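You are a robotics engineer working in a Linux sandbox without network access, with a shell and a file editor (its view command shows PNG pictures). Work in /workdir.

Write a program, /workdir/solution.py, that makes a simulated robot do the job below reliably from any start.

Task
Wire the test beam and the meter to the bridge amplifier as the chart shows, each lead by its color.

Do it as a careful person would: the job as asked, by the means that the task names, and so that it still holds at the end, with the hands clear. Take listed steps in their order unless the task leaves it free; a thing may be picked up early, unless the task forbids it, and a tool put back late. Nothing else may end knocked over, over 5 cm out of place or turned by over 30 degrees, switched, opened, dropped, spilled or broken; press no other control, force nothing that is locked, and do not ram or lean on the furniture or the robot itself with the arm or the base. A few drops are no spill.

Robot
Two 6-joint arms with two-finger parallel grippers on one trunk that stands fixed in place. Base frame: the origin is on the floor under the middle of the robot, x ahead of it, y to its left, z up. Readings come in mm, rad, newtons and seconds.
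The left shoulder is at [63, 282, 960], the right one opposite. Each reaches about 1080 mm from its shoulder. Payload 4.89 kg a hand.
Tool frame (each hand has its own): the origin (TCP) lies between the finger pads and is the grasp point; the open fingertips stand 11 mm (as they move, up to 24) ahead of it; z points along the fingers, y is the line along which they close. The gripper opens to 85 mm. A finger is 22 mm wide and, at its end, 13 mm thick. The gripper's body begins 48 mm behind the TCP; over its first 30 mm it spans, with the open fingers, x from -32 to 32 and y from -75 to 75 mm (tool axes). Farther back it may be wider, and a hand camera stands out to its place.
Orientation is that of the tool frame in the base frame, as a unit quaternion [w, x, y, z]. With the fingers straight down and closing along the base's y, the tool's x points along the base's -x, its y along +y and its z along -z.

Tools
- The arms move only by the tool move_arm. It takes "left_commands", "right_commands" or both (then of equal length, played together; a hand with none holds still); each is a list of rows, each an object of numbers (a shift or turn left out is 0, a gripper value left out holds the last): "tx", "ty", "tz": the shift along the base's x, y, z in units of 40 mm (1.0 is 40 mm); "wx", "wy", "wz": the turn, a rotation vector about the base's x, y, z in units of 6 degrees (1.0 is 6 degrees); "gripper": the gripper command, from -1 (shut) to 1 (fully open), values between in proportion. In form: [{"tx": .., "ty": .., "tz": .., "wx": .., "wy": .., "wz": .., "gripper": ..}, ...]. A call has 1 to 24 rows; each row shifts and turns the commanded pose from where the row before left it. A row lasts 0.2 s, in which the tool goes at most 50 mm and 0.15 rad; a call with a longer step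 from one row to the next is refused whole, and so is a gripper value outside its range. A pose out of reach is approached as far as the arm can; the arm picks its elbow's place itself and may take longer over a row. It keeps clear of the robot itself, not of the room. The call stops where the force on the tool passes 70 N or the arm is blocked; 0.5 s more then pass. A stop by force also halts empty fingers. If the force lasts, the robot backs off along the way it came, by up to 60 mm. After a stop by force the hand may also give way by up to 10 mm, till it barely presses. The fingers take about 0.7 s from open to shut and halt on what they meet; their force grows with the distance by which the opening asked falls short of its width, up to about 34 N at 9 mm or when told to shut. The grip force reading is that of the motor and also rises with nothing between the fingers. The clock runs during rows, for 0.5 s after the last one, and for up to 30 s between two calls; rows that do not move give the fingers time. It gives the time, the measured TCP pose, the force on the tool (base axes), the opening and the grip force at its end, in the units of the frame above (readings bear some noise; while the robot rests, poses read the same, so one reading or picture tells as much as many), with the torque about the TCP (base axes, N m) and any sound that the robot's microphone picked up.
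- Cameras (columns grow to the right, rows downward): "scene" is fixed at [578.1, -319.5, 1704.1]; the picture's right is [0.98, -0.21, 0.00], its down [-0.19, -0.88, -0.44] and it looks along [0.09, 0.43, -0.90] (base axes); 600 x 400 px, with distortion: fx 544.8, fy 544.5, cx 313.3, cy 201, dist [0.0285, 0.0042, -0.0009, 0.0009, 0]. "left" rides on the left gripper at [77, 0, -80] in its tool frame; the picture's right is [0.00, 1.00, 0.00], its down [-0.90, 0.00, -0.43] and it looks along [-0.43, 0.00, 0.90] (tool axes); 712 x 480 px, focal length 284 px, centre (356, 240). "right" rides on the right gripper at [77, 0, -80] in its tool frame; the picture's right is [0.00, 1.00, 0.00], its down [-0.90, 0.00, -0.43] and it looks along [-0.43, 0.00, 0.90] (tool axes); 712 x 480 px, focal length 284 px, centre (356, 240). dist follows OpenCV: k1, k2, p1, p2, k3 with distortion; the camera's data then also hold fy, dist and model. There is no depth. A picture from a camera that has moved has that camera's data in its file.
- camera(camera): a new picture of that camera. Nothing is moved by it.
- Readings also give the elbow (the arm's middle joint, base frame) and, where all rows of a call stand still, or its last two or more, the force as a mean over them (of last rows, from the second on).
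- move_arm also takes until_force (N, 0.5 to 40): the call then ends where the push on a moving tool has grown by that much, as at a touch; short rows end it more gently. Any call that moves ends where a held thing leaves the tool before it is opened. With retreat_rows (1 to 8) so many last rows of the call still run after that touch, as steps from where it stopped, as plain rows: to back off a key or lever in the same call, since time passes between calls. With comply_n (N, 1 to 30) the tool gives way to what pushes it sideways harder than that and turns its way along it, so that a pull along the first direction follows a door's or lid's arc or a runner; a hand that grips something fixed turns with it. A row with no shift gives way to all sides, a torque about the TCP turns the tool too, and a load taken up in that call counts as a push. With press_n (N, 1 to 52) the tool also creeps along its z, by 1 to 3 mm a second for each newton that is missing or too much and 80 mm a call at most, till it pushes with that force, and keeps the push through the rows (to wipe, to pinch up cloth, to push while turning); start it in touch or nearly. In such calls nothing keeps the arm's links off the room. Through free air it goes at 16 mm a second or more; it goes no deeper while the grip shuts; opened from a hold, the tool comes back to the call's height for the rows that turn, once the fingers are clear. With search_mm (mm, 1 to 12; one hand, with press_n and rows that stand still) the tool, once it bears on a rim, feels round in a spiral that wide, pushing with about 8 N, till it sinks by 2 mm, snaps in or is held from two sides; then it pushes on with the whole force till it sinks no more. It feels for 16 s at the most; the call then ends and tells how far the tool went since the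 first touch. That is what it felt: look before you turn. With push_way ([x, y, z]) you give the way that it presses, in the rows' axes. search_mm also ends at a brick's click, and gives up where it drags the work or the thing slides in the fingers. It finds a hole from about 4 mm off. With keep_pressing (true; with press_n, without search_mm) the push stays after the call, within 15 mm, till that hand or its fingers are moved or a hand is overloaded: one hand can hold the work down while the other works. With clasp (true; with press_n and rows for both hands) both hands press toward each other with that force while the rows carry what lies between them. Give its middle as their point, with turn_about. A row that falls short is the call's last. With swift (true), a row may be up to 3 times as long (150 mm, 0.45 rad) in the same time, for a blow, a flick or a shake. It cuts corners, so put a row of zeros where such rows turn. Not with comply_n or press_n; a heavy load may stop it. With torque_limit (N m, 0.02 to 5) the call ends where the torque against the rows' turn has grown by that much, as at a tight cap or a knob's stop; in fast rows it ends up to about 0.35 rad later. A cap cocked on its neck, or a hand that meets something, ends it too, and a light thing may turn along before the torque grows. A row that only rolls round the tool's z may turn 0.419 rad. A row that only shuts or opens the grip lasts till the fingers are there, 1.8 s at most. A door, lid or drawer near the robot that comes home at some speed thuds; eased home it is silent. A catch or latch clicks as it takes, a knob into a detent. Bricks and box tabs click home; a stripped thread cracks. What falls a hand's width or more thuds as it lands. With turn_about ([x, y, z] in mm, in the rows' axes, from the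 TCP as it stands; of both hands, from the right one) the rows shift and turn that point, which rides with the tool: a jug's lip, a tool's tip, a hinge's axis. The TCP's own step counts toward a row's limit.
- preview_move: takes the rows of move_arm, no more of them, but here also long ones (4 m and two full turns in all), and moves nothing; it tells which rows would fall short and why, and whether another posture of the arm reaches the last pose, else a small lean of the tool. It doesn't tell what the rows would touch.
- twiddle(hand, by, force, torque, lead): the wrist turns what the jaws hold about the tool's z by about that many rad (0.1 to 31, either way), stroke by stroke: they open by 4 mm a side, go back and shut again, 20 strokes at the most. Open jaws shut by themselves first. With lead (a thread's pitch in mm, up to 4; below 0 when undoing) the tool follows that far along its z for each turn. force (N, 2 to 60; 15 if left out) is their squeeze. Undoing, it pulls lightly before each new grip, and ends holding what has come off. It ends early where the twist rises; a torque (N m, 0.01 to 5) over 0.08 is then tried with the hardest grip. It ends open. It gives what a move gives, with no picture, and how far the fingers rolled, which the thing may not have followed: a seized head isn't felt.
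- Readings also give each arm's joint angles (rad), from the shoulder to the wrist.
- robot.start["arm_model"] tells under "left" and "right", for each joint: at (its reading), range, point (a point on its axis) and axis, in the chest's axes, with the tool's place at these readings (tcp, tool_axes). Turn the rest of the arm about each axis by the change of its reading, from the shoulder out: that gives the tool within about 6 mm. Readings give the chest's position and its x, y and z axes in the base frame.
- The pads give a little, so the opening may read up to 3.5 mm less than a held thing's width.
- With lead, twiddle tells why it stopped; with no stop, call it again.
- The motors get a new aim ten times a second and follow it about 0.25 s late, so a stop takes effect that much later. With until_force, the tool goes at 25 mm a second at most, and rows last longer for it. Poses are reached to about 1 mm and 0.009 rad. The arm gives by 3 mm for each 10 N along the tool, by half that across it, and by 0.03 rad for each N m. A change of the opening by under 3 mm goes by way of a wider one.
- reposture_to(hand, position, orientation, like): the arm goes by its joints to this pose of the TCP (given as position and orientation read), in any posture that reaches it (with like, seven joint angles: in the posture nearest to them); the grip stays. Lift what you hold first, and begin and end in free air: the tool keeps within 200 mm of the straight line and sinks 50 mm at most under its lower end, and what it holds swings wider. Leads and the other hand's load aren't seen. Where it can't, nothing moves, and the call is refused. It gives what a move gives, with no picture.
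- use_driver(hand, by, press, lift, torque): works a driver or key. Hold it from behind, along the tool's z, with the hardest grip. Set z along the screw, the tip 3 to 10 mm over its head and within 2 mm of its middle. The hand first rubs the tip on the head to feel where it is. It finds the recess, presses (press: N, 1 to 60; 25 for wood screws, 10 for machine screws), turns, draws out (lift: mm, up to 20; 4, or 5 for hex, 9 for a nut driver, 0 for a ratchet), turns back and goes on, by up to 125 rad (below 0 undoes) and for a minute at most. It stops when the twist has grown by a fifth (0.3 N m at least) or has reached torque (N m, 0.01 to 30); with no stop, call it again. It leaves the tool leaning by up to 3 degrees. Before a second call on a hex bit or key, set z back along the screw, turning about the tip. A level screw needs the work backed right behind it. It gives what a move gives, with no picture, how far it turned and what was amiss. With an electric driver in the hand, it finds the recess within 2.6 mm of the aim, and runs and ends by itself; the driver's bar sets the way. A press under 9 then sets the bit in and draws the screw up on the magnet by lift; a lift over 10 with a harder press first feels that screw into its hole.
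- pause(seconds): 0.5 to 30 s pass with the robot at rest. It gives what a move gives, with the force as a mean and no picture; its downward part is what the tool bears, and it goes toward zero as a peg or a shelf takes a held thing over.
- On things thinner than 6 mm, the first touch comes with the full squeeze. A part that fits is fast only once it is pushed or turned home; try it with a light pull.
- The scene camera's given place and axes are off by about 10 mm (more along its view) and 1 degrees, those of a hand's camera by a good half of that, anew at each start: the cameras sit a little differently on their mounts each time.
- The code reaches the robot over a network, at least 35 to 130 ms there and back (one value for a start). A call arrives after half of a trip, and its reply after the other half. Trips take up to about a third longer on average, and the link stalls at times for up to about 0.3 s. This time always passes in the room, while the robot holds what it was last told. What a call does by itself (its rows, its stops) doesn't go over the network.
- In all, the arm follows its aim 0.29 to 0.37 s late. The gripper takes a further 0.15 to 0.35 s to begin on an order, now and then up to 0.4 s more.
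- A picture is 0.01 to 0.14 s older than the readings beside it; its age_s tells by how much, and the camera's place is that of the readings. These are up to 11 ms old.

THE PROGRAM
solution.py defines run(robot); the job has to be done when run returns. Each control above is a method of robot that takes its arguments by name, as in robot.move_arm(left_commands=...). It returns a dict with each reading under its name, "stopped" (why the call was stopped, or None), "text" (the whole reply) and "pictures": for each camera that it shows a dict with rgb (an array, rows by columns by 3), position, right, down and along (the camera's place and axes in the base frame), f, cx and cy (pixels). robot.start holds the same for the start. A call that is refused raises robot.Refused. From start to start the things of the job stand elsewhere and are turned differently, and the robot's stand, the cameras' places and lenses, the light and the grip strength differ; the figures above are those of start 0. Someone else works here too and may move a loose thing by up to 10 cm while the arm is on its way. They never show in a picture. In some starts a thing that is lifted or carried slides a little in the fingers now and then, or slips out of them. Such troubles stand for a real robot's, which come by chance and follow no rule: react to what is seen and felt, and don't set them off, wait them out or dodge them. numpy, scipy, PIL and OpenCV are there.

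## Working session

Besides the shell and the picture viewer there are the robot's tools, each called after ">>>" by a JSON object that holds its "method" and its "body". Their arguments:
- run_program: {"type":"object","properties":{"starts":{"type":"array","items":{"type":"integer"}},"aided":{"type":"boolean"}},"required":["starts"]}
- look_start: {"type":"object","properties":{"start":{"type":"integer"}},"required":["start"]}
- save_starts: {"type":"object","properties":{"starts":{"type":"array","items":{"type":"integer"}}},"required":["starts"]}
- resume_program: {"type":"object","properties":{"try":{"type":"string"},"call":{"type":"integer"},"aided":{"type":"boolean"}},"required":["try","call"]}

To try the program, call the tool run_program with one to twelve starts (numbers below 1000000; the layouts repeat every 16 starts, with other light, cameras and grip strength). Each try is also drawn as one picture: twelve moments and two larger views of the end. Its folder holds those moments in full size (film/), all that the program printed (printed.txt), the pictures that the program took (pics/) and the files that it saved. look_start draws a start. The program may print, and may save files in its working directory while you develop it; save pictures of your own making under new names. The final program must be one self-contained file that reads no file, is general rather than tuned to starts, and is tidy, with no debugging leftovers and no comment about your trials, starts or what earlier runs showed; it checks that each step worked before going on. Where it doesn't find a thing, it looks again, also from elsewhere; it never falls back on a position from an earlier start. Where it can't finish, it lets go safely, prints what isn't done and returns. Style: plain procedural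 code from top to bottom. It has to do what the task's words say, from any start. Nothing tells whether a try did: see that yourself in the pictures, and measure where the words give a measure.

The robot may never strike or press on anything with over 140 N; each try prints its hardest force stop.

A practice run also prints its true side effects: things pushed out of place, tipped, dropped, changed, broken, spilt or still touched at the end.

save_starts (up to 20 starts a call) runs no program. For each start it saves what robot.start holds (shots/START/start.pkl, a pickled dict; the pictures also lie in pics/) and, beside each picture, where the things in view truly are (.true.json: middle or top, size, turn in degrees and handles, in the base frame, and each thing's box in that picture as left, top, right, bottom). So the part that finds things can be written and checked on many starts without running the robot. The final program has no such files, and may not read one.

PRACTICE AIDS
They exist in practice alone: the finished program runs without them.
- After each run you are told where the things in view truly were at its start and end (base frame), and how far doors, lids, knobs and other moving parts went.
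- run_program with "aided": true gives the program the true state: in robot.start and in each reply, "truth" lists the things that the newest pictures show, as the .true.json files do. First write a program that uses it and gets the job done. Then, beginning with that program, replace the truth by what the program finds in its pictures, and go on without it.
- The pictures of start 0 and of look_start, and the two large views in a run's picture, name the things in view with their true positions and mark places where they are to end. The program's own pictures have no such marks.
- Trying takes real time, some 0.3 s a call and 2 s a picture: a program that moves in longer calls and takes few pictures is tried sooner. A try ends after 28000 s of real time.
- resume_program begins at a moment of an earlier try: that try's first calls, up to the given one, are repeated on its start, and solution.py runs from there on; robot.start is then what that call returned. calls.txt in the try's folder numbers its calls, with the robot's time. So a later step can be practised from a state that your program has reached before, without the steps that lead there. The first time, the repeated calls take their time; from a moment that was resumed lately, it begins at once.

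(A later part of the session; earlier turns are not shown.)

View /workdir/v/ends_beam.png

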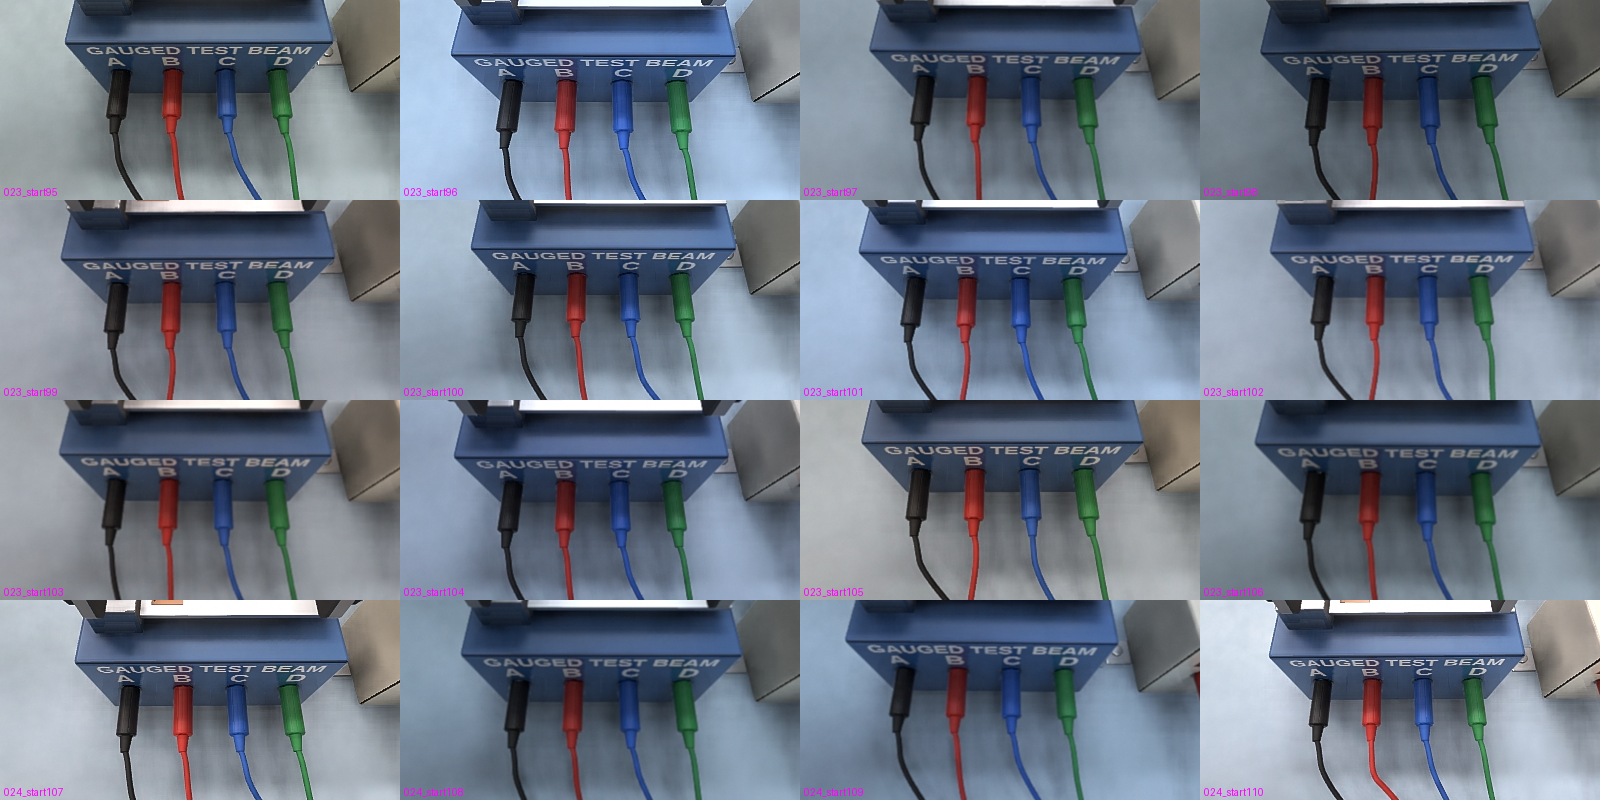

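View /workdir/v/held.png

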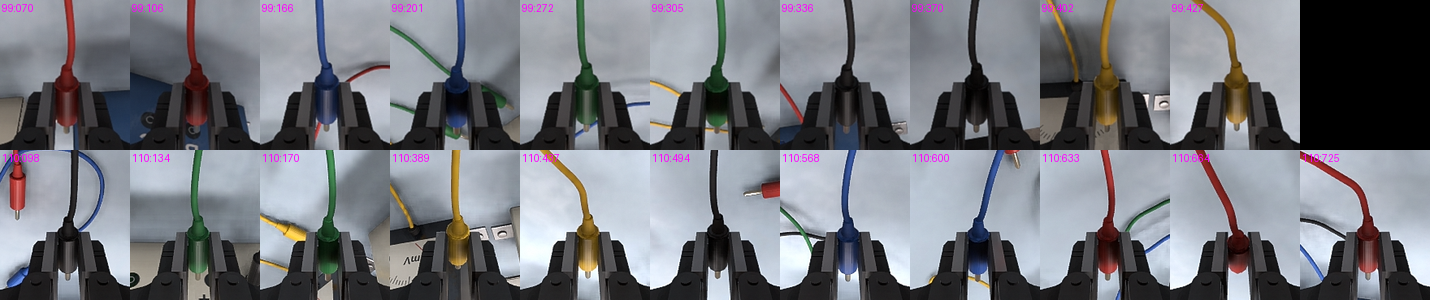

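```bash
cd /workdir && md5sum solution.py final_023.py && grep -n '#' solution.py | grep -v -- '# ----' | cut -c1-140; ls runs/023_start99/pics | grep png | tr '\n' ' '; echo; ls runs/024_start110/pics | grep png | tr '\n' ' '
```

```text
7f77fc5268ee23b9aea0114723afda12  solution.py
7f77fc5268ee23b9aea0114723afda12  final_023.py
17:# The equipment.
18:BENCH_HEIGHT = 740.0  # a first guess only: the real height is measured
19:DISC_HEIGHT, HOLE_HEIGHT = 44.0, 45.1  # of a socket's dark disc and of its hole, over the bench
21:CLEAR_OF_LEADS = 190.0  # a plug this far from the panels lies beyond the leads that hang from them
22:SLEEVE_END = 25.0  # behind the barrel's middle
28:TINTS = {"red": (0.8, -0.36, -0.44), "green": (-0.2, 0.38, -0.18),  # against the bench's color
31:# The hand, in its tool frame.
33:FINGER_LIFT = 1.2  # the fingertips shut this high over the bench
34:FINGER_ROW = 285  # the hand shows in its own camera's pictures below this row
36:CLEAR_SIGHT = np.array([-0.34, 0.0, 0.94])  # a line of sight that passes the fingers
38:CARRY_HEIGHT = 90.0  # of the hand over the bench
39:GENTLY = {"step": 5.0, "until_force": 4.0}  # for moves in which a cable may draw taut
40:ROUNDS, MOST_STEPS = 3, 12  # rounds of wiring and checking, and steps on one lead in a round
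000_left.png 000_right.png 000_scene.png 006_right.png 010_right.png 013_right.png 017_right.png 020_right.png 024_right.png 027_right.png 031_right.png 034_right.png 038_right.png 041_right.png 045_right.png 048_right.png 052_right.png 056_right.png 070_right.png 090_right.png 094_right.png 106_right.png 125_right.png 129_right.png 132_right.png 151_right.png 154_right.png 166_right.png 187_right.png 190_right.png 201_right.png 219_right.png 222_right.png 236_right.png 240_right.png 258_right.png 262_right.png 272_right.png 291_right.png 294_right.png 305_right.png 323_right.png 326_right.png 336_right.png 356_right.png 360_right.png 370_right.png 388_right.png 391_right.png 402_right.png 413_right.png 416_right.png 427_right.png 447_right.png 450_right.png 
000_left.png 000_right.png 000_scene.png 006_right.png 010_right.png 013_right.png 017_right.png 021_right.png 024_right.png 028_right.png 031_right.png 035_right.png 039_right.png 042_right.png 046_right.png 049_right.png 053_right.png 057_right.png 060_right.png 082_right.png 086_right.png 098_right.png 119_right.png 123_right.png 134_right.png 155_right.png 159_right.png 170_right.png 190_right.png 193_right.png 197_right.png 215_right.png 218_right.png 236_right.png 239_right.png 257_right.png 260_right.png 263_right.png 281_right.png 284_right.png 287_right.png 304_right.png 308_right.png 311_right.png 328_right.png 331_right.png 334_right.png 351_right.png 355_right.png 358_right.png 376_right.png 379_right.png 389_right.png 401_right.png 404_right.png 423_right.png 427_right.png 437_right.png 457_right.png 460_right.png 463_right.png 481_right.png 484_right.png 494_right.png 512_right.png 515_right.png 534_right.png 537_right.png 555_right.png 558_right.png 568_right.png 587_right.png 590_right.png 600_right.png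 618_right.png 622_right.png 633_right.png 651_right.png 654_right.png 664_right.png 712_right.png 715_right.png 725_right.png 744_right.png 747_right.png 
```

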